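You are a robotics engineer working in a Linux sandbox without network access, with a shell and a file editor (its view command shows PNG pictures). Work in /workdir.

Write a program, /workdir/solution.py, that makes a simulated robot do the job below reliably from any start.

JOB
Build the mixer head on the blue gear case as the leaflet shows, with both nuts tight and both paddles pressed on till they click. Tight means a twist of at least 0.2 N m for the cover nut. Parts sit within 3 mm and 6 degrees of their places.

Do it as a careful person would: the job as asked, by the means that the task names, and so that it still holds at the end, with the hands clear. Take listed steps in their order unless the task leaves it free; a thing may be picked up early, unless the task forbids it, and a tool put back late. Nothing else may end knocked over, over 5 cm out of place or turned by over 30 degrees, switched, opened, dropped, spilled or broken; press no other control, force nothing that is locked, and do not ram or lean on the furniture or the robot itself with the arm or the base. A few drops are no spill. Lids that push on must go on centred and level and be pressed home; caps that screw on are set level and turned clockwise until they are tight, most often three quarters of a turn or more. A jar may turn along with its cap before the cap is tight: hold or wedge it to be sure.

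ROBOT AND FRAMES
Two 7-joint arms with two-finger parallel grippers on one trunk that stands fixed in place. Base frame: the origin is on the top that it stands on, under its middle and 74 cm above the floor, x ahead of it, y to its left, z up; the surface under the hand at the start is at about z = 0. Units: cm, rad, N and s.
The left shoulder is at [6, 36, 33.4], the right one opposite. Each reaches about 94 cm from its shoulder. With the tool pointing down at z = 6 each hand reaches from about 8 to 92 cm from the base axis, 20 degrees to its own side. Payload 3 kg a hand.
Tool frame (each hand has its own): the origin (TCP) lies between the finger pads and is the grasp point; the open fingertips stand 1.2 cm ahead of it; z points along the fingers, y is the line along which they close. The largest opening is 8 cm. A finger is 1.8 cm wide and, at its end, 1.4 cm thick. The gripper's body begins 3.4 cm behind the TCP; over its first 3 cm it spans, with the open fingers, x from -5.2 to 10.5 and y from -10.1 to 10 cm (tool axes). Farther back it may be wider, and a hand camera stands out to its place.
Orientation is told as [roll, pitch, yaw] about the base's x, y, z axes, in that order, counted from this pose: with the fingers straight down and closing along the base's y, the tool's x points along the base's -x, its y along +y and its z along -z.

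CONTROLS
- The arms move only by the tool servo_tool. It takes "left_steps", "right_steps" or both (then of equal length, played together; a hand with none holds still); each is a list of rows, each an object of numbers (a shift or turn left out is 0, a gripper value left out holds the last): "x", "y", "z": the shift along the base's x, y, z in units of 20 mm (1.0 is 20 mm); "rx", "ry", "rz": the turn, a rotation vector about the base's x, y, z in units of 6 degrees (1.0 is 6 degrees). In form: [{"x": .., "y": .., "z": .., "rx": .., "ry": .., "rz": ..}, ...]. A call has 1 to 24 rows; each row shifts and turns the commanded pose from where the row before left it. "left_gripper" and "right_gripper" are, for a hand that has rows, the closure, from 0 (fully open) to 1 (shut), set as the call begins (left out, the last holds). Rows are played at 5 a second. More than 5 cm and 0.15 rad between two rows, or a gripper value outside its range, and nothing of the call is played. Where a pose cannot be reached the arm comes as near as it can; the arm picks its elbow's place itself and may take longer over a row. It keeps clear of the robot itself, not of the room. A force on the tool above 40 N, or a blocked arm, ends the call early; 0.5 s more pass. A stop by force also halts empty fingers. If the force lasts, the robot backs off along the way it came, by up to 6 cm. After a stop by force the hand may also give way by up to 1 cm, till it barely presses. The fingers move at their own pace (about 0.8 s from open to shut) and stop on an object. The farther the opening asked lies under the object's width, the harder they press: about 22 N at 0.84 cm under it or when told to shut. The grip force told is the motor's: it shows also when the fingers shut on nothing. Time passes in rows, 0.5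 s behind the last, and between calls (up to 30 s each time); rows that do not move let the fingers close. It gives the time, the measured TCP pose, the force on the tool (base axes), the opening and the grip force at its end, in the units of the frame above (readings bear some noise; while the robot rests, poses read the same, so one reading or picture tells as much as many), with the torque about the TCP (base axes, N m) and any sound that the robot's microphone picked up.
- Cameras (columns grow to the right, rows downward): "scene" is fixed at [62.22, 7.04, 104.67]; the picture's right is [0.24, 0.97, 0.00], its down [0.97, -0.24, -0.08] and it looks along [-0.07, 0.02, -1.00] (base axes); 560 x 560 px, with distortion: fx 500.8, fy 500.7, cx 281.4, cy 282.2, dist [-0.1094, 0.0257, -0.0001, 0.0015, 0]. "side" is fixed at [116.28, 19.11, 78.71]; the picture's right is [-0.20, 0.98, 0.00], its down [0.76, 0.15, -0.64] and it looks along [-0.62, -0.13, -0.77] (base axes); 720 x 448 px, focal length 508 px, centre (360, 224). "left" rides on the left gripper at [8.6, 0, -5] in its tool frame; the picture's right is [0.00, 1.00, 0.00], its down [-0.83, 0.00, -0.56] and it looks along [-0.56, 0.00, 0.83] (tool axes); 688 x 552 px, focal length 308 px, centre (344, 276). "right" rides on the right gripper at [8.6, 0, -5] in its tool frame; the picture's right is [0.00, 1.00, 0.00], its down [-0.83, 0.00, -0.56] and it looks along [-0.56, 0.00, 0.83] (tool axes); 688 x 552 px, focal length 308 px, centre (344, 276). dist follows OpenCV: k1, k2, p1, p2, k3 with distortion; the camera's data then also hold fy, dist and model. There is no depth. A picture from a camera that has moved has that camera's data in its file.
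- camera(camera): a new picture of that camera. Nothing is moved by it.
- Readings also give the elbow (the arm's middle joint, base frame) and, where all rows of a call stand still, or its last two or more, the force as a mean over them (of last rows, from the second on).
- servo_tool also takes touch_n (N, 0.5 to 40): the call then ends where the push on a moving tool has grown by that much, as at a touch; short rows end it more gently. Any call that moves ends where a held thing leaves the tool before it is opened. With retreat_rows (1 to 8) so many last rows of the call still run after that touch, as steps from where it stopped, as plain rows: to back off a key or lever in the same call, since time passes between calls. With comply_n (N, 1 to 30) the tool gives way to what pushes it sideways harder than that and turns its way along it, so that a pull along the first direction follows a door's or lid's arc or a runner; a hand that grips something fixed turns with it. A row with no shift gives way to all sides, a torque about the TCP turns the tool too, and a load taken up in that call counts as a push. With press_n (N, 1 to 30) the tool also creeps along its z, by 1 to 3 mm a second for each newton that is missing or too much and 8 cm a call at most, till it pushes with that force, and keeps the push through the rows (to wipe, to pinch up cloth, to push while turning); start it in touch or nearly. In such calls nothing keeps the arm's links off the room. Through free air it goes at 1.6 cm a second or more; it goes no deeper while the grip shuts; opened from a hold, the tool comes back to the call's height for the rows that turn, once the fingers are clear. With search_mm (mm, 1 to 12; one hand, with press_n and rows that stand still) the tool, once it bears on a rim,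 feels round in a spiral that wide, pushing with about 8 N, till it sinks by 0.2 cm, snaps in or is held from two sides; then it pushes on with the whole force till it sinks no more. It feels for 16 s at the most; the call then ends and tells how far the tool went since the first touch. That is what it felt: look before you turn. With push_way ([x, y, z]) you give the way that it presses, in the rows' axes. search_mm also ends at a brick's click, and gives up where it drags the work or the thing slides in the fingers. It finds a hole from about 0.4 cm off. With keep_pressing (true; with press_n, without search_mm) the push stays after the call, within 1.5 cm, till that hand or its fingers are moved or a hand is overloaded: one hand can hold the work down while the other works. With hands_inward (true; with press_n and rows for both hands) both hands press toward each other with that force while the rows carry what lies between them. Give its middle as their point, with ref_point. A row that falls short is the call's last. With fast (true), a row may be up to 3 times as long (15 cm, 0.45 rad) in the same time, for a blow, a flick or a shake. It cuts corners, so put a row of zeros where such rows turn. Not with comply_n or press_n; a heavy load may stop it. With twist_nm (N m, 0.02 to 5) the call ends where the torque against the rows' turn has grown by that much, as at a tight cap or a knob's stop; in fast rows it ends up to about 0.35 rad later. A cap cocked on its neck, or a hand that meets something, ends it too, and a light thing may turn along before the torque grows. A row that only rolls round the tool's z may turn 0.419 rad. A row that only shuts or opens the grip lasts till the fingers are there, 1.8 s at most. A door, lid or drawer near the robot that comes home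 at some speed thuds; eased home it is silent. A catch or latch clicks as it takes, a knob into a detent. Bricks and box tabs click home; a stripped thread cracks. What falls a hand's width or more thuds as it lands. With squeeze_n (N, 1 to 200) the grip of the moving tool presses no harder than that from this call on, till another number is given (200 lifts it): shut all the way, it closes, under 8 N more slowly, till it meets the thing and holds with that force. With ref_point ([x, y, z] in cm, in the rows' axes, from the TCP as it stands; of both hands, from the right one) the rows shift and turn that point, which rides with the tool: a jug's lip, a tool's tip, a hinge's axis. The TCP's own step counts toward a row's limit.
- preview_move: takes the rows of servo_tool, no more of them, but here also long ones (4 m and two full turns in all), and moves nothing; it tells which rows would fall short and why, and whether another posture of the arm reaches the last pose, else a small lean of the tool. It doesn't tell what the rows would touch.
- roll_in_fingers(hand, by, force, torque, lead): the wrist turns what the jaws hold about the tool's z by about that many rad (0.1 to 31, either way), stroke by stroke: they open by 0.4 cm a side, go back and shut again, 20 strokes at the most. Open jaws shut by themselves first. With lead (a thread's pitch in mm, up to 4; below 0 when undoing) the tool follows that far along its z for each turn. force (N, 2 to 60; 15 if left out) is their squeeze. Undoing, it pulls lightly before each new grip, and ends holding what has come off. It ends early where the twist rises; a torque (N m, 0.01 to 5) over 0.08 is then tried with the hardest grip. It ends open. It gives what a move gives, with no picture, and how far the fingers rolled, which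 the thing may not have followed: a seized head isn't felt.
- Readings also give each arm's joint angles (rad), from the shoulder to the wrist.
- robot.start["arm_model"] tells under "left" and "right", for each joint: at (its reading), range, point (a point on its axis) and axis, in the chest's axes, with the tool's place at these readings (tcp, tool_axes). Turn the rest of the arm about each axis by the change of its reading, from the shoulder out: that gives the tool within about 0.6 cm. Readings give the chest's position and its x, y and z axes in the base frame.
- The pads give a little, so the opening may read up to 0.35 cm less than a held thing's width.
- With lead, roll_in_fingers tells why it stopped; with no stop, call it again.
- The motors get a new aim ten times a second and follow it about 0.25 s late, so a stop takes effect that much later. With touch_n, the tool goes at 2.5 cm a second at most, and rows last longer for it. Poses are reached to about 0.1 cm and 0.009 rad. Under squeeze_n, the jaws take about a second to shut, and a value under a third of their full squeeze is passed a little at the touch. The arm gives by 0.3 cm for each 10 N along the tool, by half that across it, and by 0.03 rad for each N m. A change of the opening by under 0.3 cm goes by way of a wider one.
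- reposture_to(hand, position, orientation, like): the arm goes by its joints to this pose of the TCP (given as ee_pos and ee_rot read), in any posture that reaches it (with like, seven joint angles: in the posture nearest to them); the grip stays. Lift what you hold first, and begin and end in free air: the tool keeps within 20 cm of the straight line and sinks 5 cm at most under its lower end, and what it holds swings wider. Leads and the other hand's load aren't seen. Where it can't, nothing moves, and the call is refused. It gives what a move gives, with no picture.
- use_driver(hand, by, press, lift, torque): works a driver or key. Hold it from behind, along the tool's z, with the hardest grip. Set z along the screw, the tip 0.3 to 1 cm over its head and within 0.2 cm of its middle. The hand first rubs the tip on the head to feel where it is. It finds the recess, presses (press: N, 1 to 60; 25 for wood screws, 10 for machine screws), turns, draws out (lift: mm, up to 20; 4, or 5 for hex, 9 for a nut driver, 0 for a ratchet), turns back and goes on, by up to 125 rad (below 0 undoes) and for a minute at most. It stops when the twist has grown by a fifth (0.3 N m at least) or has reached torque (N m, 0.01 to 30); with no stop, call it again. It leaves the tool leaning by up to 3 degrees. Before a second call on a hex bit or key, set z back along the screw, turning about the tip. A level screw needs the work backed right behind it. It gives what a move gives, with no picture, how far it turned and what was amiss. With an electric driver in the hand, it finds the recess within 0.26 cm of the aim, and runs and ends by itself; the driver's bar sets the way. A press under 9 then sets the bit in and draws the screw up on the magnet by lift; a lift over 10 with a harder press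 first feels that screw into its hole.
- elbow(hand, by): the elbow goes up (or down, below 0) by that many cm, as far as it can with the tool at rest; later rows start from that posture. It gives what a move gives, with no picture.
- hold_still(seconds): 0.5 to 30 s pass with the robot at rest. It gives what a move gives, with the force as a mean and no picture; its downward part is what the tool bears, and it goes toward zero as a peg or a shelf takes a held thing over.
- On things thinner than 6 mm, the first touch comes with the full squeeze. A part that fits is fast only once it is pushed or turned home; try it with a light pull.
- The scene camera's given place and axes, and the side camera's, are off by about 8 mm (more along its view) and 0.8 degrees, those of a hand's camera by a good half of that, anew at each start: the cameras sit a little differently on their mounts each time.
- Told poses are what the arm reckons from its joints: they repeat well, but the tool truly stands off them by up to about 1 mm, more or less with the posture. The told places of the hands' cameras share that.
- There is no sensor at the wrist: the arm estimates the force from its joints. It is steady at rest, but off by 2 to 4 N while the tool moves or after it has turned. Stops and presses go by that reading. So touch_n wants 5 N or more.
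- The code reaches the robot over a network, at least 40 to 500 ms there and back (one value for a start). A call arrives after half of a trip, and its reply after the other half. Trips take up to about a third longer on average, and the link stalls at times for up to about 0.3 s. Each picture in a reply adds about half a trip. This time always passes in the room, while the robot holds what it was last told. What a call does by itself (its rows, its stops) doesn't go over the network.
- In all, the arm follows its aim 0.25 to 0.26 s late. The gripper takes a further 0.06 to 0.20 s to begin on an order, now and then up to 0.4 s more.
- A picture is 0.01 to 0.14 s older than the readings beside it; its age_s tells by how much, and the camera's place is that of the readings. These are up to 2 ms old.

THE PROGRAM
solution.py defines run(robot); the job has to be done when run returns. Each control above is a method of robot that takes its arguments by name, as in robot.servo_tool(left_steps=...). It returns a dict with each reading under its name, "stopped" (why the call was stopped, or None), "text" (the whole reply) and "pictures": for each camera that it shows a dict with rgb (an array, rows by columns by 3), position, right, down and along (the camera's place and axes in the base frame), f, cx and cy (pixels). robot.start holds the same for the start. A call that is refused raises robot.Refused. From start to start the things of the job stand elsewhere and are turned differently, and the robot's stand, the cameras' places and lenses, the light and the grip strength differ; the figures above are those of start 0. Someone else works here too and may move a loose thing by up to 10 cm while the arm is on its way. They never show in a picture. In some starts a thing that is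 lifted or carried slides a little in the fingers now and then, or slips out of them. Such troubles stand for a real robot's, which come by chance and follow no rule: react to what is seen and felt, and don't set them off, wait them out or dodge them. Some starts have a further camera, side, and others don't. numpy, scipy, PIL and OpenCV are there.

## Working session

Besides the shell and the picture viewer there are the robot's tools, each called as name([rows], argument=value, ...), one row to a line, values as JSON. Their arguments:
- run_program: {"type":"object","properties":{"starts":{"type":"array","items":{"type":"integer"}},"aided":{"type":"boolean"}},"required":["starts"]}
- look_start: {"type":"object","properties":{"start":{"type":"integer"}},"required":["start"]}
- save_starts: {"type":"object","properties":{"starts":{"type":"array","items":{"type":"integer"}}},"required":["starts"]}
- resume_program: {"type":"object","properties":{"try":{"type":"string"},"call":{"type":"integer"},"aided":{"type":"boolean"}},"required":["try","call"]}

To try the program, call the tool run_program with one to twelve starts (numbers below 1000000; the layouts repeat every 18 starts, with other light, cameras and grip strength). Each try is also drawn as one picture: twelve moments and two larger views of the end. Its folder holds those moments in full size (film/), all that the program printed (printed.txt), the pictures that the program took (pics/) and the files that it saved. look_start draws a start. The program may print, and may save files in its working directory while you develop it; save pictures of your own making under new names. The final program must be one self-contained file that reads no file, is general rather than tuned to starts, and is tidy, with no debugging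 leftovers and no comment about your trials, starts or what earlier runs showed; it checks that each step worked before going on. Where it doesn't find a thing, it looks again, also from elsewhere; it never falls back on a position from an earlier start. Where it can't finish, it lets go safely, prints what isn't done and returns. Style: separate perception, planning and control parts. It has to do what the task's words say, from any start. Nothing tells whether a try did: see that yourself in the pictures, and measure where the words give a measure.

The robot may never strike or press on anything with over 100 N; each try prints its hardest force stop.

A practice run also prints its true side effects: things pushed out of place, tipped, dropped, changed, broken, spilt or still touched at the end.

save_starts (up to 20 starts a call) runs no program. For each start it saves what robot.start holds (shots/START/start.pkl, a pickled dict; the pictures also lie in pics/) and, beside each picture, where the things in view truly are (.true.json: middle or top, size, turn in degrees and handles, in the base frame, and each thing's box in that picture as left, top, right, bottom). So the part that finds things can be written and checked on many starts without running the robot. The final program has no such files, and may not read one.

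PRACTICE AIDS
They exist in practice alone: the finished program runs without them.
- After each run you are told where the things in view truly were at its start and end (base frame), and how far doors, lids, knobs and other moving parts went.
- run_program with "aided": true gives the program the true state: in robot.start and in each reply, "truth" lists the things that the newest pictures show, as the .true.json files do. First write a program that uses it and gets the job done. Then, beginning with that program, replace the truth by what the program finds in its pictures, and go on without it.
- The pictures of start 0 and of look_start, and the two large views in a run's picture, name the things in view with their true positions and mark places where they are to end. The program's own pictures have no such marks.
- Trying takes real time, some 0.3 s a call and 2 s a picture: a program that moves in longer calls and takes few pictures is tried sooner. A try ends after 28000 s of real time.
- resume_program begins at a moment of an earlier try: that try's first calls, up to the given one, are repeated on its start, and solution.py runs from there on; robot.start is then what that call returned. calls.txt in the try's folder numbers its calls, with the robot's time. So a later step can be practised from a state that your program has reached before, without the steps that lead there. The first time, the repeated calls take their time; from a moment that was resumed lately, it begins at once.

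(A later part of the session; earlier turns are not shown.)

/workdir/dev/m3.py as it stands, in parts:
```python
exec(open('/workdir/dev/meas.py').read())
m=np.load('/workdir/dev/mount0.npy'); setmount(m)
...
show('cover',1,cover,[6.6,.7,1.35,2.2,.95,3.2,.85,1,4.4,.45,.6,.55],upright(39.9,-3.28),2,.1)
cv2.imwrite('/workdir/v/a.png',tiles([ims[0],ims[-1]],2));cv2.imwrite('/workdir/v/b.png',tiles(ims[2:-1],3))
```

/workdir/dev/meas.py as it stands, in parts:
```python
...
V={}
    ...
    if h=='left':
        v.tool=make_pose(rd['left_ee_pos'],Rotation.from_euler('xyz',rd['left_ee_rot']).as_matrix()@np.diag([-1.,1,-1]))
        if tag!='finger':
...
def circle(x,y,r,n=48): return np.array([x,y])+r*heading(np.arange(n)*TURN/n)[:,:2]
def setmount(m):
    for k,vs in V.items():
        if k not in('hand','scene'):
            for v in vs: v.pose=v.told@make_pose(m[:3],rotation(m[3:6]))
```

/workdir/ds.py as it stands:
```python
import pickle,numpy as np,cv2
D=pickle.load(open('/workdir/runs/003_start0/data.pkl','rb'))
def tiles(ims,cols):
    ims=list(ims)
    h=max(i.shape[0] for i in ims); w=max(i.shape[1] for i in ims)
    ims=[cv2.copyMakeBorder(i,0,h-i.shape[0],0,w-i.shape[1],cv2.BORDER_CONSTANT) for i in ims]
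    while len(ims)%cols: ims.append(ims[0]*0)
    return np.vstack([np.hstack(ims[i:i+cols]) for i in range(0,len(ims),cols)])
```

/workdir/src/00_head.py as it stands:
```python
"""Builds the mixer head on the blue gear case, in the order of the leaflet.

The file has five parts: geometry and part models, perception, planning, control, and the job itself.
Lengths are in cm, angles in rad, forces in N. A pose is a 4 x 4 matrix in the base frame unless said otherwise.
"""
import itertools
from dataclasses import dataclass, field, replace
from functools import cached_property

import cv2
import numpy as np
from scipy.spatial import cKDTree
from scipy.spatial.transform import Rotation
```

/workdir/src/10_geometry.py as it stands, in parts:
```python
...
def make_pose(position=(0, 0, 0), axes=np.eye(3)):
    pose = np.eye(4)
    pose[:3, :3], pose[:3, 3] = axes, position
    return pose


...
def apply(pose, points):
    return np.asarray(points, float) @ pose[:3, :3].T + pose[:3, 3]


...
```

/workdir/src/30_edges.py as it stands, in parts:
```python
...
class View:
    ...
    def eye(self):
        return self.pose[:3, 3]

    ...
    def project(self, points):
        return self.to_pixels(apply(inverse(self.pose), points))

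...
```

```bash
cd /workdir/runs; cat 007*/printed.txt | sed 's/ *$//' | grep -v "^right\|^chest\|^left_"
```

```text
232 turn [58.91, 2.44, 8.4] [-0.003, -0.01, 2.475] F [-12.7, 3.8, -3.9] 0.38 w 2.24 21.8
   truth cover nut [59.0, 2.4, 7.4] 110.0 0 [6.5, 8.3]
[-0.14, 0.789, 0.763, 1.862, -0.749, 0.817, -2.784]
234 open [58.91, 2.43, 8.39] [-0.005, -0.01, 2.475] F [-2.4, 0.7, -7.1] 0.41 w 2.84 0.0
238 grip [59.02, 2.49, 8.29] [0.003, -0.003, 0.986] F [-6.3, 3.5, 0.6] -0.05 w 2.24 22.2
[0.674, 0.599, -0.112, 1.906, 0.099, 0.641, 1.499]
242 turn [58.93, 2.43, 8.2] [-0.004, -0.007, 2.475] F [-12.1, 5.0, -3.4] 0.34 w 2.24 22.7
   truth cover nut [59.0, 2.4, 7.3] -159.0 0 [6.4, 8.2]
[-0.134, 0.787, 0.754, 1.866, -0.745, 0.805, -2.786]
243 open [58.93, 2.43, 8.2] [-0.003, -0.005, 2.475] F [0.0, 2.2, -5.5] 0.34 w 2.84 0.1
248 grip [59.03, 2.48, 8.13] [0.002, -0.003, 0.984] F [-1.7, 2.4, 1.2] 0.0 w 2.23 22.2
[0.682, 0.602, -0.122, 1.906, 0.112, 0.637, 1.492]
251 turn [58.9, 2.42, 8.02] [-0.006, -0.006, 2.473] F [-9.1, 4.5, -4.9] 0.4 w 2.24 21.8
   truth cover nut [59.0, 2.4, 7.2] -68.0 0 [6.3, 8.1]
[-0.126, 0.785, 0.745, 1.866, -0.744, 0.799, -2.786]
253 open [58.9, 2.42, 8.01] [-0.007, -0.005, 2.475] F [0.1, -0.1, -6.7] 0.41 w 2.84 0.1
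257 grip [58.99, 2.47, 7.95] [0.002, -0.001, 0.993] F [-4.4, 2.3, 1.5] 0.04 w 2.24 22.0
[0.689, 0.606, -0.127, 1.906, 0.12, 0.632, 1.484]
261 turn [58.94, 2.4, 7.88] [-0.005, -0.004, 2.47] F [-10.2, 3.9, -4.6] 0.39 w 2.24 21.8
   truth cover nut [59.0, 2.4, 7.1] 21.0 0 [6.2, 8.0]
[-0.124, 0.789, 0.74, 1.864, -0.744, 0.794, -2.791]
263 open [58.94, 2.4, 7.87] [-0.005, -0.004, 2.47] F [-0.5, 0.6, -6.1] 0.36 w 2.86 0.1
267 grip [59.02, 2.5, 7.83] [0.002, 0.002, 0.991] F [-3.4, 4.2, 1.1] 0.06 w 2.26 21.9
[0.691, 0.609, -0.131, 1.904, 0.127, 0.634, 1.477]
270 turn [58.98, 2.39, 7.74] [-0.002, -0.002, 2.472] F [-8.4, 2.4, -4.7] 0.4 w 2.26 22.2
   truth cover nut [59.0, 2.4, 7.0] 128.0 0 [6.1, 7.9]
[-0.122, 0.791, 0.738, 1.866, -0.744, 0.787, -2.789]
272 open [58.98, 2.39, 7.74] [-0.002, -0.002, 2.472] F [-2.0, -0.4, -8.0] 0.39 w 2.75 0.0
276 grip [59.02, 2.49, 7.68] [-0.002, 0.002, 0.991] F [-4.2, 4.2, 0.0] 0.09 w 2.24 21.9
[0.695, 0.613, -0.134, 1.908, 0.136, 0.623, 1.47]
280 turn [58.91, 2.42, 7.57] [-0.005, -0.008, 2.477] F [-10.3, 6.1, -3.4] 0.42 w 2.24 21.3
   truth cover nut [59.0, 2.4, 6.9] -114.0 0 [6.0, 7.8]
[-0.115, 0.792, 0.733, 1.861, -0.742, 0.794, -2.784]
282 open [58.92, 2.41, 7.56] [-0.004, -0.008, 2.478] F [-0.5, 0.8, -7.2] 0.49 w 2.75 0.1
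286 grip [59.02, 2.49, 7.55] [0.002, -0.004, 0.984] F [-4.0, 3.5, 0.4] 0.03 w 2.28 22.3
[0.703, 0.616, -0.141, 1.902, 0.133, 0.63, 1.478]
290 turn [58.97, 2.4, 7.44] [-0.005, -0.002, 2.473] F [-7.7, 5.2, -3.5] 0.4 w 2.26 21.9
   truth cover nut [59.0, 2.4, 6.8] 17.0 0 [5.9, 7.7]
[-0.117, 0.794, 0.731, 1.864, -0.75, 0.784, -2.782]
291 still [58.97, 2.4, 7.44] [-0.005, -0.003, 2.473] F [-8.1, 4.8, -4.0] 0.41 w 2.26 22.1
292 open [58.97, 2.4, 7.44] [-0.005, -0.002, 2.473] F [-0.9, 2.4, -6.1] 0.39 w 2.75 0.0
296 grip [59.01, 2.53, 7.37] [0.002, -0.002, 0.984] F [-2.5, 3.3, 1.5] -0.1 w 2.26 22.2
[0.702, 0.62, -0.141, 1.902, 0.14, 0.623, 1.473]
300 turn [58.93, 2.44, 7.28] [-0.005, -0.007, 2.473] F [-10.6, 5.7, -3.0] 0.4 w 2.26 22.2
   truth cover nut [59.0, 2.4, 6.7] 110.0 0 [5.8, 7.6]
[-0.115, 0.798, 0.73, 1.862, -0.747, 0.789, -2.784]
301 still [58.93, 2.44, 7.28] [-0.005, -0.007, 2.475] F [-10.9, 5.9, -3.1] 0.38 w 2.24 22.1
303 open [58.93, 2.44, 7.27] [-0.005, -0.007, 2.475] F [0.0, 1.4, -6.5] 0.39 w 2.75 0.0
307 grip [59.0, 2.44, 7.19] [-0.002, 0.003, 0.991] F [-2.5, 2.6, 0.9] 0.02 w 2.24 22.2
[0.7, 0.623, -0.14, 1.904, 0.147, 0.62, 1.463]
311 turn [59.13, 2.25, 7.12] [0.002, 0.003, 2.471] F [-2.0, -0.7, -7.4] 0.53 w 2.3 22.3
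   truth cover nut [59.0, 2.4, 6.7] 2.0 0 [5.8, 7.6]
[-0.117, 0.805, 0.73, 1.857, -0.752, 0.777, -2.786]
312 still [59.13, 2.25, 7.12] [0.0, 0.003, 2.47] F [-0.7, -1.1, -7.7] 0.48 w 2.28 22.3
313 open [59.17, 2.32, 7.12] [-0.007, 0.0, 2.47] F [0.2, 0.6, -6.4] 0.43 w 2.79 0.1
317 grip [59.04, 2.51, 7.0] [0.0, 0.0, 0.988] F [-1.5, 3.1, -0.3] -0.13 w 2.26 22.6
[0.705, 0.628, -0.145, 1.899, 0.143, 0.621, 1.47]
321 turn [59.19, 2.22, 6.99] [0.0, 0.0, 2.473] F [-1.6, -2.4, -5.7] 0.46 w 2.28 21.8
   truth cover nut [59.0, 2.4, 6.7] 0.0 0 [5.8, 7.6]
[-0.113, 0.81, 0.728, 1.85, -0.754, 0.782, -2.782]
322 still [59.19, 2.22, 6.99] [0.0, 0.0, 2.473] F [-2.2, -1.9, -4.1] 0.43 w 2.28 22.4
323 open [59.22, 2.38, 6.97] [0.0, 0.0, 2.473] F [-1.9, 1.7, -4.9] 0.37 w 2.77 0.0
327 grip [59.02, 2.5, 6.96] [0.0, 0.004, 0.993] F [-4.6, 2.7, 4.4] 0.0 w 2.28 21.4
[0.702, 0.63, -0.141, 1.899, 0.152, 0.618, 1.459]
328 turn [58.78, 2.42, 6.95] [0.0, 0.002, 0.057] F [-0.3, -0.6, -2.6] 0.19 w 2.28 22.2 stops so far: 1, the hardest at 40 N stopped in row 5 (left hand): the force on the tool passed its limit at 40 N (the readings are from after the
   truth cover nut [59.0, 2.4, 6.7] -6.0 0 [5.8, 7.6]
[0.529, 0.618, 0.038, 1.913, -0.037, 0.614, 0.648]
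329 still [58.78, 2.43, 6.95] [0.0, 0.002, 0.056] F [-2.8, 0.7, 3.5] 0.25 w 2.28 22.2 stops so far: 1, the hardest at 40 N
330 open [58.79, 2.43, 6.95] [0.0, 0.002, 0.056] F [1.2, 0.0, -3.1] 0.05 w 2.77 0.0 stops so far: 1, the hardest at 40 N
333  [58.79, 2.35, 7.0] [-0.002, 0.0, 2.22] F [2.5, -1.0, 4.1] -0.16 w 2.79 0.3 left hand out of reach, approached as far as the arm can: row 6 (row 6: joint 7 at its end (1 is at the should stops so far: 1, the hardest at 40 N
334 grip [58.97, 2.53, 7.02] [-0.002, 0.0, 2.22] F [8.7, 3.3, 2.7] -0.22 w 2.3 21.8 stops so far: 1, the hardest at 40 N
[1.651, 1.477, -1.388, 1.808, 1.518, 1.372, 2.077]
338 turn [58.77, 2.28, 7.04] [0.0, 0.009, -2.585] F [0.0, -1.7, -1.4] 0.55 w 2.3 22.1 stops so far: 1, the hardest at 40 N
   truth cover nut [59.0, 2.4, 6.7] -12.0 0 [5.8, 7.6]
[1.588, 1.232, -1.211, 1.819, 1.3, 1.148, -2.695]
339 still [58.77, 2.28, 7.04] [0.0, 0.009, -2.585] F [0.7, -2.2, -1.8] 0.46 w 2.3 22.1 stops so far: 1, the hardest at 40 N
341 open [58.78, 2.28, 7.03] [0.0, 0.009, -2.586] F [-0.6, 0.1, -6.6] 0.47 w 2.79 0.0 stops so far: 1, the hardest at 40 N
342  [58.77, 2.26, 7.01] [0.002, -0.002, -1.782] F [-0.5, 0.8, -6.4] 0.33 w 2.79 0.0 stops so far: 2, the hardest at 40 N stopped in row 4 (left hand): the force on the tool passed its limit at 40 N (the readings are from after the
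343 grip [58.96, 2.21, 7.06] [0.002, -0.002, -1.783] F [5.7, -2.3, -4.3] 0.38 w 2.3 22.2 stops so far: 2, the hardest at 40 N
[1.599, 1.274, -1.244, 1.813, 1.344, 1.192, -1.904]
345  [58.88, 2.03, 7.09] [-0.003, 0.003, 1.211] F [6.9, -4.5, 2.8] -0.38 w 2.28 22.2 stops so far: 2, the hardest at 40 N
347 free [58.9, 2.24, 7.07] [-0.002, -0.004, 1.021] F [4.7, -1.5, -0.2] 0.08 w 2.26 22.2 stops so far: 2, the hardest at 40 N
348 grip [58.9, 2.24, 7.06] [0.0, -0.004, 1.019] F [5.6, -0.3, 0.8] 0.07 w 2.26 21.9 stops so far: 2, the hardest at 40 N
349 more [58.9, 2.24, 7.06] [0.002, -0.003, 0.993] F [5.9, -1.6, -0.9] 0.07 w 2.26 21.8 stops so far: 2, the hardest at 40 N
350 more [58.89, 2.25, 7.06] [0.0, -0.005, 0.965] F [6.9, -2.2, -0.9] 0.1 w 2.26 21.9 stops so far: 2, the hardest at 40 N
351 more [58.88, 2.24, 7.06] [-0.002, -0.002, 0.935] F [4.7, -0.4, -1.6] 0.06 w 2.26 22.0 stops so far: 2, the hardest at 40 N
352 more [58.85, 2.22, 7.05] [0.0, -0.003, 0.902] F [5.0, -1.5, 0.2] 0.02 w 2.24 22.0 stops so far: 2, the hardest at 40 N
354 more [58.86, 2.23, 7.05] [-0.001, -0.002, 0.882] F [6.6, -1.0, -1.5] 0.34 w 2.23 22.1 stops so far: 2, the hardest at 40 N
   truth cover nut [59.0, 2.4, 6.7] -11.0 0 [5.8, 7.6]
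355 open [58.72, 2.22, 7.03] [0.0, 0.0, 0.867] F [0.6, -0.6, 1.4] -0.03 w 2.81 0.1 stops so far: 2, the hardest at 40 N
357 free [58.77, 2.3, 7.02] [0.0, -0.002, 0.77] F [1.1, 0.2, -0.5] -0.01 w 2.82 0.0 stops so far: 2, the hardest at 40 N
358 grip [58.85, 2.24, 7.04] [0.0, -0.002, 0.772] F [3.6, -0.8, -2.5] 0.08 w 2.28 22.4 stops so far: 2, the hardest at 40 N
359 twist [58.84, 2.25, 7.04] [0.0, -0.002, 0.749] F [1.8, -1.9, 1.6] -0.12 w 2.28 22.0 stops so far: 2, the hardest at 40 N stopped in row 3 (left hand): the torque grew by the amount asked; the commanded pose is now the measured one
360 open [58.84, 2.24, 7.04] [0.0, -0.002, 0.749] F [0.6, -2.1, 2.5] 0.03 w 2.77 0.1 stops so far: 2, the hardest at 40 N
371 roll [58.87, 2.28, 7.04] [0.0, -0.002, 0.747] F [2.1, -1.1, 2.0] -0.08 w 3.59 0.1 stops so far: 2, the hardest at 40 N fingers rolled: 0.017 strokes: 2 stopped: the twist at the wrist rose to the torque asked for
   truth cover nut [59.0, 2.4, 6.7] -11.0 0 [5.8, 7.6]
 0.15, -0.05]
stops so far: 2, the hardest at 40 N
fingers rolled: 0.017
strokes: 2
stopped: the twist at the wrist rose to the torque asked for
379 roll [58.83, 2.65, 7.0] [0.005, -0.002, -0.255] F [1.1, 0.9, -2.7] 0.16 w 3.54 0.0 stops so far: 2, the hardest at 40 N fingers rolled: 0.995 strokes: 1
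   truth cover nut [59.0, 2.4, 6.7] -12.0 0 [5.8, 7.6]
0.7]
stops so far: 2, the hardest at 40 N
fingers rolled: 0.995
strokes: 1
380  [58.73, 2.45, 12.21] [0.0, -0.002, -0.255] F [0.4, -2.0, -0.2] 0.01 w 3.6 0.0 stops so far: 2, the hardest at 40 N
```

```bash
cd /workdir; cat > dev/m4.py <<'E'
exec(open('/workdir/dev/meas.py').read()+open('/workdir/src/20_models.py').read())
m=np.array([0.165,-0.019,0.652,-0.0058,-0.0027,0.0043]); setmount(m)
# rectified side view of the hand in the tool's xz plane, and yz plane
def rect(v,T,u,w,ur,wr,s=25,off=(0,0,0)):
    us=np.arange(ur[0],ur[1],1/s); ws=np.arange(wr[0],wr[1],1/s)
    P=us[None,:,None]*u+ws[:,None,None]*w+np.array(off)
    im=cv2.remap(v.rgb[:,:,::-1],v.project(apply(T,P)).astype(np.float32),None,cv2.INTER_CUBIC); im=(255*(im/255.)**.7).astype(np.uint8)
    st=2 if s<60 else .5
    for a in np.arange(np.ceil(ur[0]/st)*st,ur[1],st):
        cv2.putText(im,f'{a:g}',(int((a-ur[0])*s)-5,10),0,.35,(0,0,255))
        for b in np.arange(np.ceil(wr[0]/st)*st,wr[1],st):
            cv2.circle(im,(int((a-ur[0])*s),int((b-wr[0])*s)),1,(0,0,255),-1); cv2.putText(im,f'{b:g}',(0,int((b-wr[0])*s)+3),0,.35,(0,0,255))
    return im
def toolof(v): return make_pose(v.rd['left_ee_pos'],Rotation.from_euler('xyz',v.rd['left_ee_rot']).as_matrix()@np.diag([-1.,1,-1]))
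h=V['hand']; p=V['post']
f=V['finger'][1]
cv2.imwrite('/workdir/v/a.png',tiles([rect(h[1],toolof(h[1]),X,Z,(-9,13),(-18,3)),rect(h[2],toolof(h[2]),Y,Z,(-12,12),(-18,3)),rect(f,f.tool,Y,Z,(-.5,6),(-4,2),90,(.88,0,0)),
  rect(p[2],np.eye(4),X,-Z,(-12,12),(-20,1),off=(0,0,0)),rect(p[1],np.eye(4),X,-Z,(-12,12),(-20,1),off=(0,0,0)),rect(p[0],np.eye(4),Y,-Z,(-12,12),(-20,1),off=(0,0,0))],3))
E
python3 dev/m4.py
```

```text
(no output)
```

View /workdir/v/a.png

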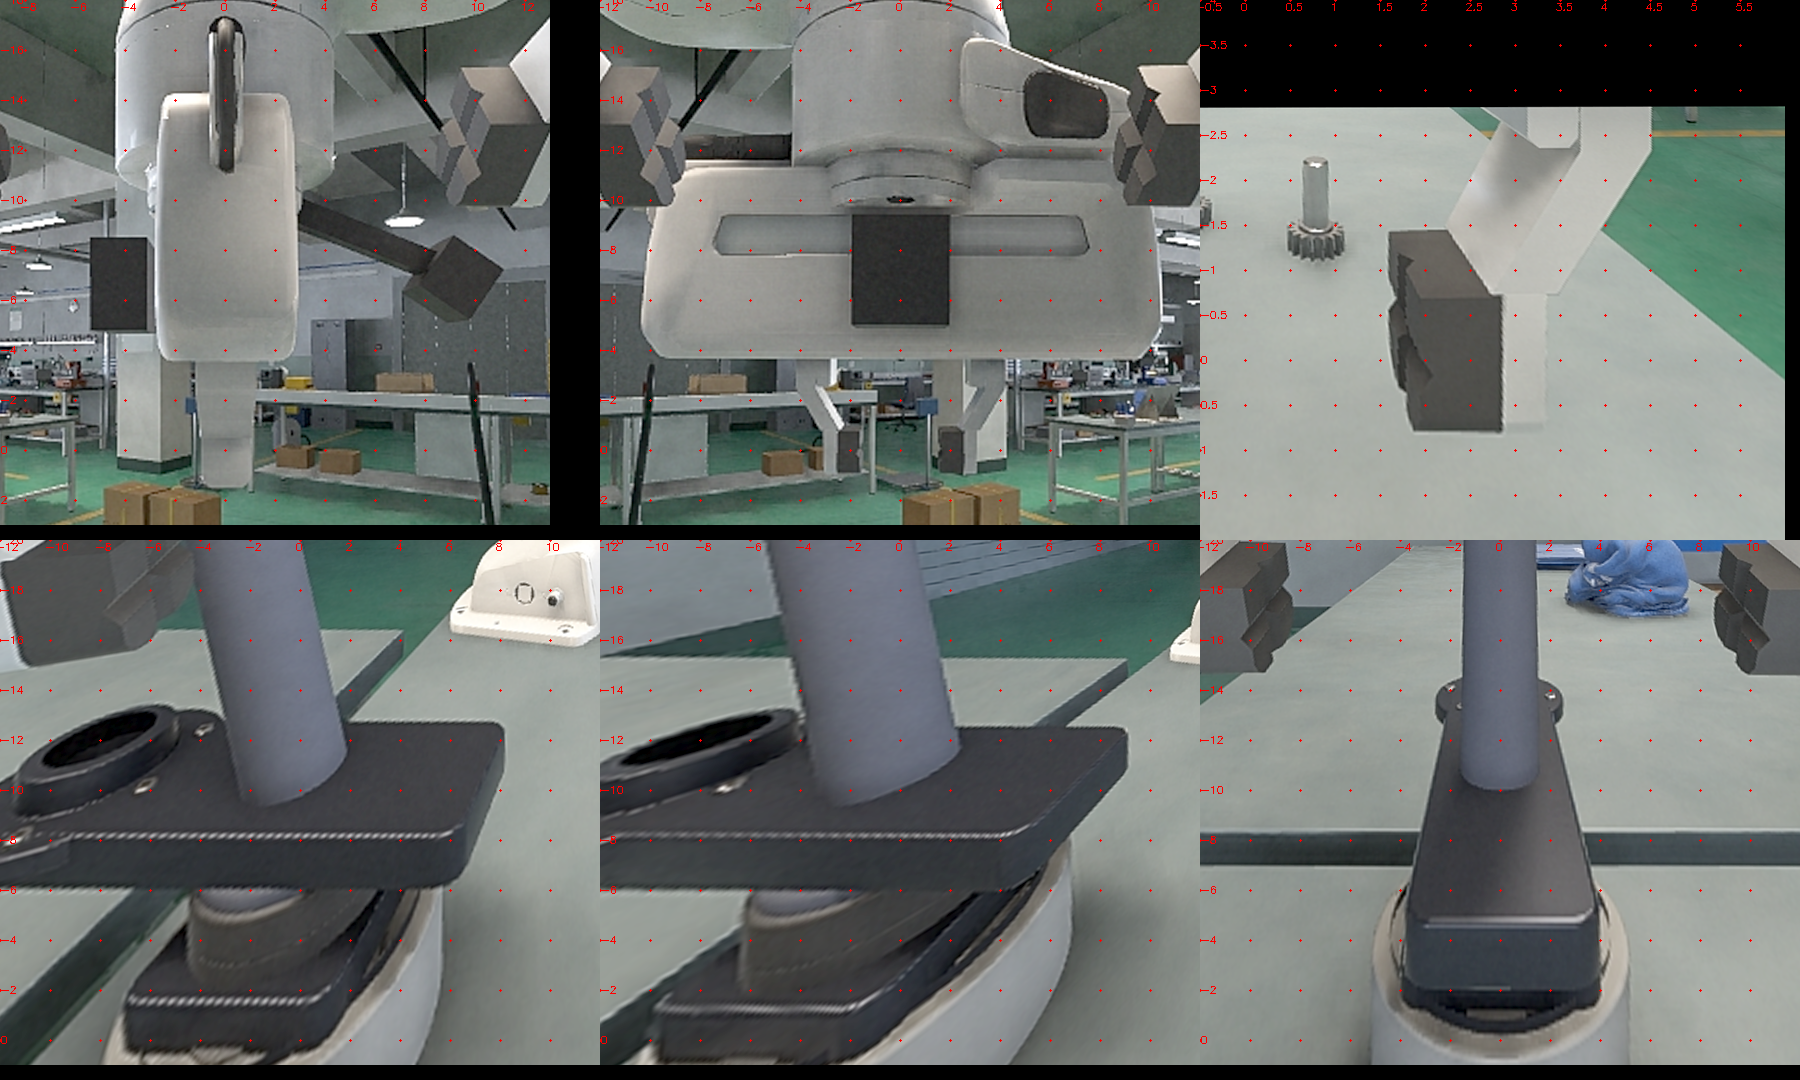

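```bash
cd /workdir && ls . src dev runs shots | head -100 && cat src/00_head.py src/10_geometry.py src/20_models.py
```

```text
.:
dev
ds.py
mont.py
pics
runs
shots
solution.py
src
start0
truth.py
v

dev:
base0.py
base1.py
e1.py
e2.py
e3.py
e4.py
e5.py
e6.py
m1.py
m2.py
m3.py
m4.py
meas.py
mount0.npy
tri.py

runs:
002_start0
003_start0
004_start0
005_start0
006_start0
007_start0

shots:
0
1
10
11
12
13
14
15
16
17
2
3
4
5
6
7
8
9

src:
00_head.py
10_geometry.py
20_models.py
30_edges.py
"""Builds the mixer head on the blue gear case, in the order of the leaflet.

The file has five parts: geometry and part models, perception, planning, control, and the job itself.
Lengths are in cm, angles in rad, forces in N. A pose is a 4 x 4 matrix in the base frame unless said otherwise.
"""
import itertools
from dataclasses import dataclass, field, replace
from functools import cached_property

import cv2
import numpy as np
from scipy.spatial import cKDTree
from scipy.spatial.transform import Rotation


# ======================================================================================================================
# Geometry
# ======================================================================================================================

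X, Y, Z = np.eye(3)
TURN = 2 * np.pi


def norm(v):
    return np.linalg.norm(v, axis=-1)


def unit(v):
    v = np.asarray(v, float)
    return v / np.maximum(norm(v), 1e-12)[..., None]


def wrap(angle, period=TURN):
    return (angle + period / 2) % period - period / 2


def rotation(vector):
    return cv2.Rodrigues(np.asarray(vector, float))[0]


def rotation_vector(matrix):
    return Rotation.from_matrix(matrix[..., :3, :3]).as_rotvec()


def make_pose(position=(0, 0, 0), axes=np.eye(3)):
    pose = np.eye(4)
    pose[:3, :3], pose[:3, 3] = axes, position
    return pose


def upright(x, y, z=0.0, yaw=0.0):
    return make_pose((x, y, z), rotation(yaw * Z))


def inverse(pose):
    return make_pose(-pose[:3, :3].T @ pose[:3, 3], pose[:3, :3].T)


def apply(pose, points):
    return np.asarray(points, float) @ pose[:3, :3].T + pose[:3, 3]


def moved(pose, shift=(0, 0, 0), turn=(0, 0, 0), about=None):
    """The pose turned about a point (its own origin if none is given) and then shifted."""
    about = pose[:3, 3] if about is None else np.asarray(about, float)
    turning = rotation(turn)
    return make_pose(about + turning @ (pose[:3, 3] - about) + shift, turning @ pose[:3, :3])


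def difference(start, end):
    """The shift and the rotation vector that lead from one pose to the other."""
    return end[:3, 3] - start[:3, 3], rotation_vector(end[:3, :3] @ start[:3, :3].T)


def yaw_of(pose):
    return np.arctan2(pose[1, 0], pose[0, 0])


def tilt_of(pose):
    return np.arccos(np.clip(pose[2, 2], -1, 1))


def heading(angle):
    return np.stack([np.cos(angle), np.sin(angle), np.zeros_like(angle)], -1)


def grid(*axes):
    return np.stack(np.meshgrid(*axes, indexing="ij"), -1).reshape(-1, len(axes))


def along_line(a, b, spacing):
    count = max(1, int(norm(b - a) / spacing + 0.5))
    return a + np.outer((np.arange(count) + 0.5) / count, b - a)


class Section:
    """A flat figure, bounded by closed loops, that tells fast which points lie well inside it."""
    CELL = 0.02

    def __init__(self, loops):
        corners = np.vstack(loops)
        self.origin = corners.min(0) - 3 * self.CELL
        width, height = np.ceil((corners.max(0) - self.origin) / self.CELL).astype(int) + 4
        mask = np.zeros((height, width), np.uint8)
        cv2.fillPoly(mask, [np.round((loop - self.origin) / self.CELL).astype(np.int32) for loop in loops], 1)
        self.mask = cv2.erode(mask, np.ones((3, 3), np.uint8)).astype(bool)

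    def contains(self, u, v):
        column = np.clip((u - self.origin[0]) / self.CELL + 0.5, 0, self.mask.shape[1] - 1).astype(np.int32)
        row = np.clip((v - self.origin[1]) / self.CELL + 0.5, 0, self.mask.shape[0] - 1).astype(np.int32)
        return self.mask[row, column]


class Lathe:
    """A closed (radius, height) profile, swept about an upright axis through `at`."""

    def __init__(self, profile, at=(0, 0)):
        self.profile = np.array(profile, float)
        self.at = np.array([*at, 0.0])
        radius, heights = self.profile[:, 0].max(), self.profile[:, 1]
        self.box = self.at + np.array([[-radius, -radius, heights.min()], [radius, radius, heights.max()]])

    @cached_property
    def section(self):
        return Section([self.profile - np.outer(self.profile[:, 0] == 0, (0.1, 0))])

    def contains(self, points):
        return self.section.contains(np.hypot(points[..., 0] - self.at[0], points[..., 1] - self.at[1]), points[..., 2])

    def edges(self, eye, spacing):
        """Yields points and tangents of the circles at the profile's corners and of the outline seen from the eye."""
        for (r, z), (r_next, z_next) in zip(self.profile, np.roll(self.profile, -1, 0)):
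            if r == 0:
                continue
            angles = np.linspace(0, TURN, max(8, int(TURN * r / spacing)), endpoint=False)
            yield self.at + r * heading(angles) + z * Z, heading(angles + TURN / 4)
            if r_next == 0 or abs(z_next - z) < max(0.1, spacing / 2):
                continue
            x, y, height = eye - self.at
            cosine = (r + (r_next - r) * (height - z) / (z_next - z)) / max(np.hypot(x, y), 1e-6)
            for side in (-1, 1) if abs(cosine) < 1 else ():
                out = heading(np.arctan2(y, x) + side * np.arccos(cosine))
                a, b = self.at + r * out + z * Z, self.at + r_next * out + z_next * Z
                yield along_line(a, b, spacing), unit(b - a)


class Prism:
    """A flat figure drawn out between two levels. The columns of `axes` are its two axes and its normal."""

    def __init__(self, loops, low, high, axes=np.eye(3)):
        self.loops = [np.array(loop, float) for loop in loops]
        self.low, self.high, self.axes = low, high, np.array(axes, float)
        corners = np.vstack(self.loops)
        self.box = np.sort(np.array([[*corners.min(0), low], [*corners.max(0), high]]) @ self.axes.T, 0)

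    @cached_property
    def section(self):
        return Section(self.loops)

    def contains(self, points):
        u, v, level = np.moveaxis(points @ self.axes, -1, 0)
        return (level > self.low + 0.02) & (level < self.high - 0.02) & self.section.contains(u, v)

    def edges(self, eye, spacing):
        """Yields points and tangents of both end faces, of the sharp corners and of the outline seen from the eye."""
        for loop in self.loops:
            sides = np.roll(loop, -1, 0) - loop
            ways, ends = unit(sides), np.cumsum(norm(sides))
            steps = along_line(np.zeros(1), ends[-1:], spacing)[:, 0]
            side = np.searchsorted(ends, steps)
            flat = loop[side] + sides[side] - ways[side] * (ends[side] - steps)[:, None]
            for level in (self.low, self.high):
                yield flat @ self.axes.T[:2] + level * self.axes[:, 2], ways[side] @ self.axes.T[:2]
            sight = (eye @ self.axes)[:2] - loop
            facing = ways[:, 0] * sight[:, 1] > ways[:, 1] * sight[:, 0]
            sharp = np.sum(ways * np.roll(ways, 1, 0), 1) < 0.3
            levels = along_line(self.low * self.axes[:, 2], self.high * self.axes[:, 2], spacing)
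            corners = loop[sharp | (facing != np.roll(facing, 1))] @ self.axes.T[:2]
            yield (corners[:, None] + levels).reshape(-1, 3), self.axes[:, 2]


class Shape:
    """A rigid thing, made up of lathed and drawn-out solids."""

    def __init__(self, *solids):
        self.solids = solids
        self.box = np.array([np.min([s.box[0] for s in solids], 0), np.max([s.box[1] for s in solids], 0)])
        self.middle = self.box.mean(0)
        self.height = self.box[1, 2]

    def contains(self, points):
        return np.any([solid.contains(points) for solid in self.solids], 0)

    def edges(self, eye, spacing):
        pieces = [piece for solid in self.solids for piece in solid.edges(eye, spacing)]
        return np.vstack([p for p, _ in pieces]), np.vstack([np.broadcast_to(t, p.shape) for p, t in pieces])

    def hides(self, points, eye):
        """For each point, whether this shape lies between it and the eye."""
        hidden = np.zeros(len(points), bool)
        rays = unit(eye - points) + 1e-9
        for solid in self.solids:
            crossings = (solid.box[:, None] - points) / rays
            enter = np.maximum(crossings.min(0).max(1), 0.05)
            leave = np.minimum(crossings.max(0).min(1), norm(eye - points))
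            hit = np.flatnonzero((leave > enter) & ~hidden)
            if len(hit):
                lengths = leave[hit] - enter[hit]
                steps = np.linspace(0.03, 1, int(np.clip(lengths.max() / 0.12, 6, 40))) ** 1.5
                depths = enter[hit, None] + lengths[:, None] * steps
                hidden[hit] = solid.contains(points[hit, None] + depths[..., None] * rays[hit, None]).any(1)
        return hidden

    def visible_edges(self, eye, spacing):
        points, tangents = self.edges(eye, spacing)
        seen = ~self.hides(points, eye)
        return points[seen], tangents[seen]


def rectangle(x0, y0, x1, y1, rounding=0.0):
    centres = [(x1 - rounding, y1 - rounding), (x0 + rounding, y1 - rounding),
               (x0 + rounding, y0 + rounding), (x1 - rounding, y0 + rounding)]
    arc = np.linspace(0, TURN / 4, 5 if rounding else 1)
    return np.vstack([centre + rounding * heading(arc + i * TURN / 4)[:, :2] for i, centre in enumerate(centres)])


def toothed(count, flank):
    """The outline of a gear with a tooth on its x axis. The flank lists (radius, half width) from root to tip."""
    flank = np.array(flank)
    tooth = np.vstack([flank * (1, -1), flank[::-1]])
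    return np.vstack([tooth @ rotation(i * TURN / count * Z)[:2, :2].T for i in range(count)])


# ======================================================================================================================
# Models of the parts and of the robot. A part's origin is the middle of its foot; its z axis points up when it is fitted.
# ======================================================================================================================

TEETH = 16
PINS = [(3.2, 0.0), (-3.2, 0.0)]
STUDS = [(0.0, 4.4), (0.0, -4.4)]


def disc(x, y, radius):
    return np.array([x, y]) + radius * heading(np.linspace(0, TURN, 96, endpoint=False))[:, :2]


def post(radius, low, high, chamfer=0.0, at=(0, 0)):
    shoulder = [(radius, high - chamfer)] if chamfer else []
    return Lathe([(0, low), (radius, low), *shoulder, (radius - chamfer, high), (0, high)], at)


def tube(inner, outer, low, high):
    return Lathe([(inner, low), (outer, low), (outer, high), (inner, high)])


def block(x0, x1, y0, y1, z0, z1):
    return Prism([rectangle(x0, y0, x1, y1)], z0, z1)


def gear_wheel(height):
    return Prism([toothed(TEETH, [(1.36, 0.146), (1.58, 0.138), (1.76, 0.042)])], 0, height)


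CASE = Shape(
    Lathe([(0, 2), (6.58, 2), (6.58, 4.2), (5.92, 4.2), (5.89, 5), (5.5, 5), (5.5, 4.2), (5.5, 3), (0, 3)]),
    *[post(0.4, 3, 4.4, 0.08, at) for at in PINS], *[post(0.4, 3, 6.8, 0.1, at) for at in STUDS],
    block(-0.41, 0.41, -0.41, 0.41, 3.28, 4.88), post(1.09, 3, 3.28))
PLATE = Shape(block(-7.8, 7.8, -7.8, 7.8, 0, 0.6),
              *[post(0.7, 0.6, 1.1, at=at) for at in itertools.product((-6.6, 6.6), repeat=2)])
HOLDER = Shape(block(-3, 3, -6.5, 6.5, 0, 1.2), *[post(0.75, 1.2, 2.4, at=(0, y)) for y in (-3.5, 3.5)])
BUSH = Shape(Lathe([(0.43, 0), (1.07, 0), (1.07, 0.32), (0.68, 0.32), (0.68, 1.51), (0.43, 1.51)]))
SUN = Shape(gear_wheel(1.25), post(0.9, 1.25, 3.7, 0.15))
PLANET = Shape(gear_wheel(1.3), post(1.1, 1.3, 1.54), post(0.8, 1.54, 5.5, 0.15))
RING = Shape(Lathe([(5.98, 0), (6.59, 0), (6.59, 0.79), (6.13, 0.79), (5.98, 0.65)]))
COVER = Shape(
    Prism([disc(0, 0, 6.58), disc(0, 0, 0.96), *[disc(*at, 1.0) for at in PINS], *[disc(*at, 0.6) for at in STUDS]],
          0, 0.84),
    *[Lathe([(0.86, 0.1), (1.05, 0.1), (1.0, 0.84), (0.86, 0.69)], at) for at in PINS],
    *[Lathe([(0.46, 0.1), (0.65, 0.1), (0.6, 0.84), (0.46, 0.69)], at) for at in STUDS], tube(0.96, 1.38, 0.84, 2.24))
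NUT = Shape(tube(0.44, 1.17, 0.64, 1.8), tube(0.44, 0.85, 0, 0.64))
SEAL = Shape(Lathe([(0.82, 0.15), (0.95, 0), (1.15, 0), (1.25, 0.12), (1.25, 0.9), (0.82, 0.88)]))
PADDLE = Shape(post(1.13, 0, 2.24, 0.11),
               Prism([rectangle(-2.29, 2.24, 2.29, 7.22, 0.53), rectangle(-1.6, 2.87, 1.6, 6.46, 0.38)], -0.29, 0.29,
                     np.column_stack([X, Z, Y])))
```

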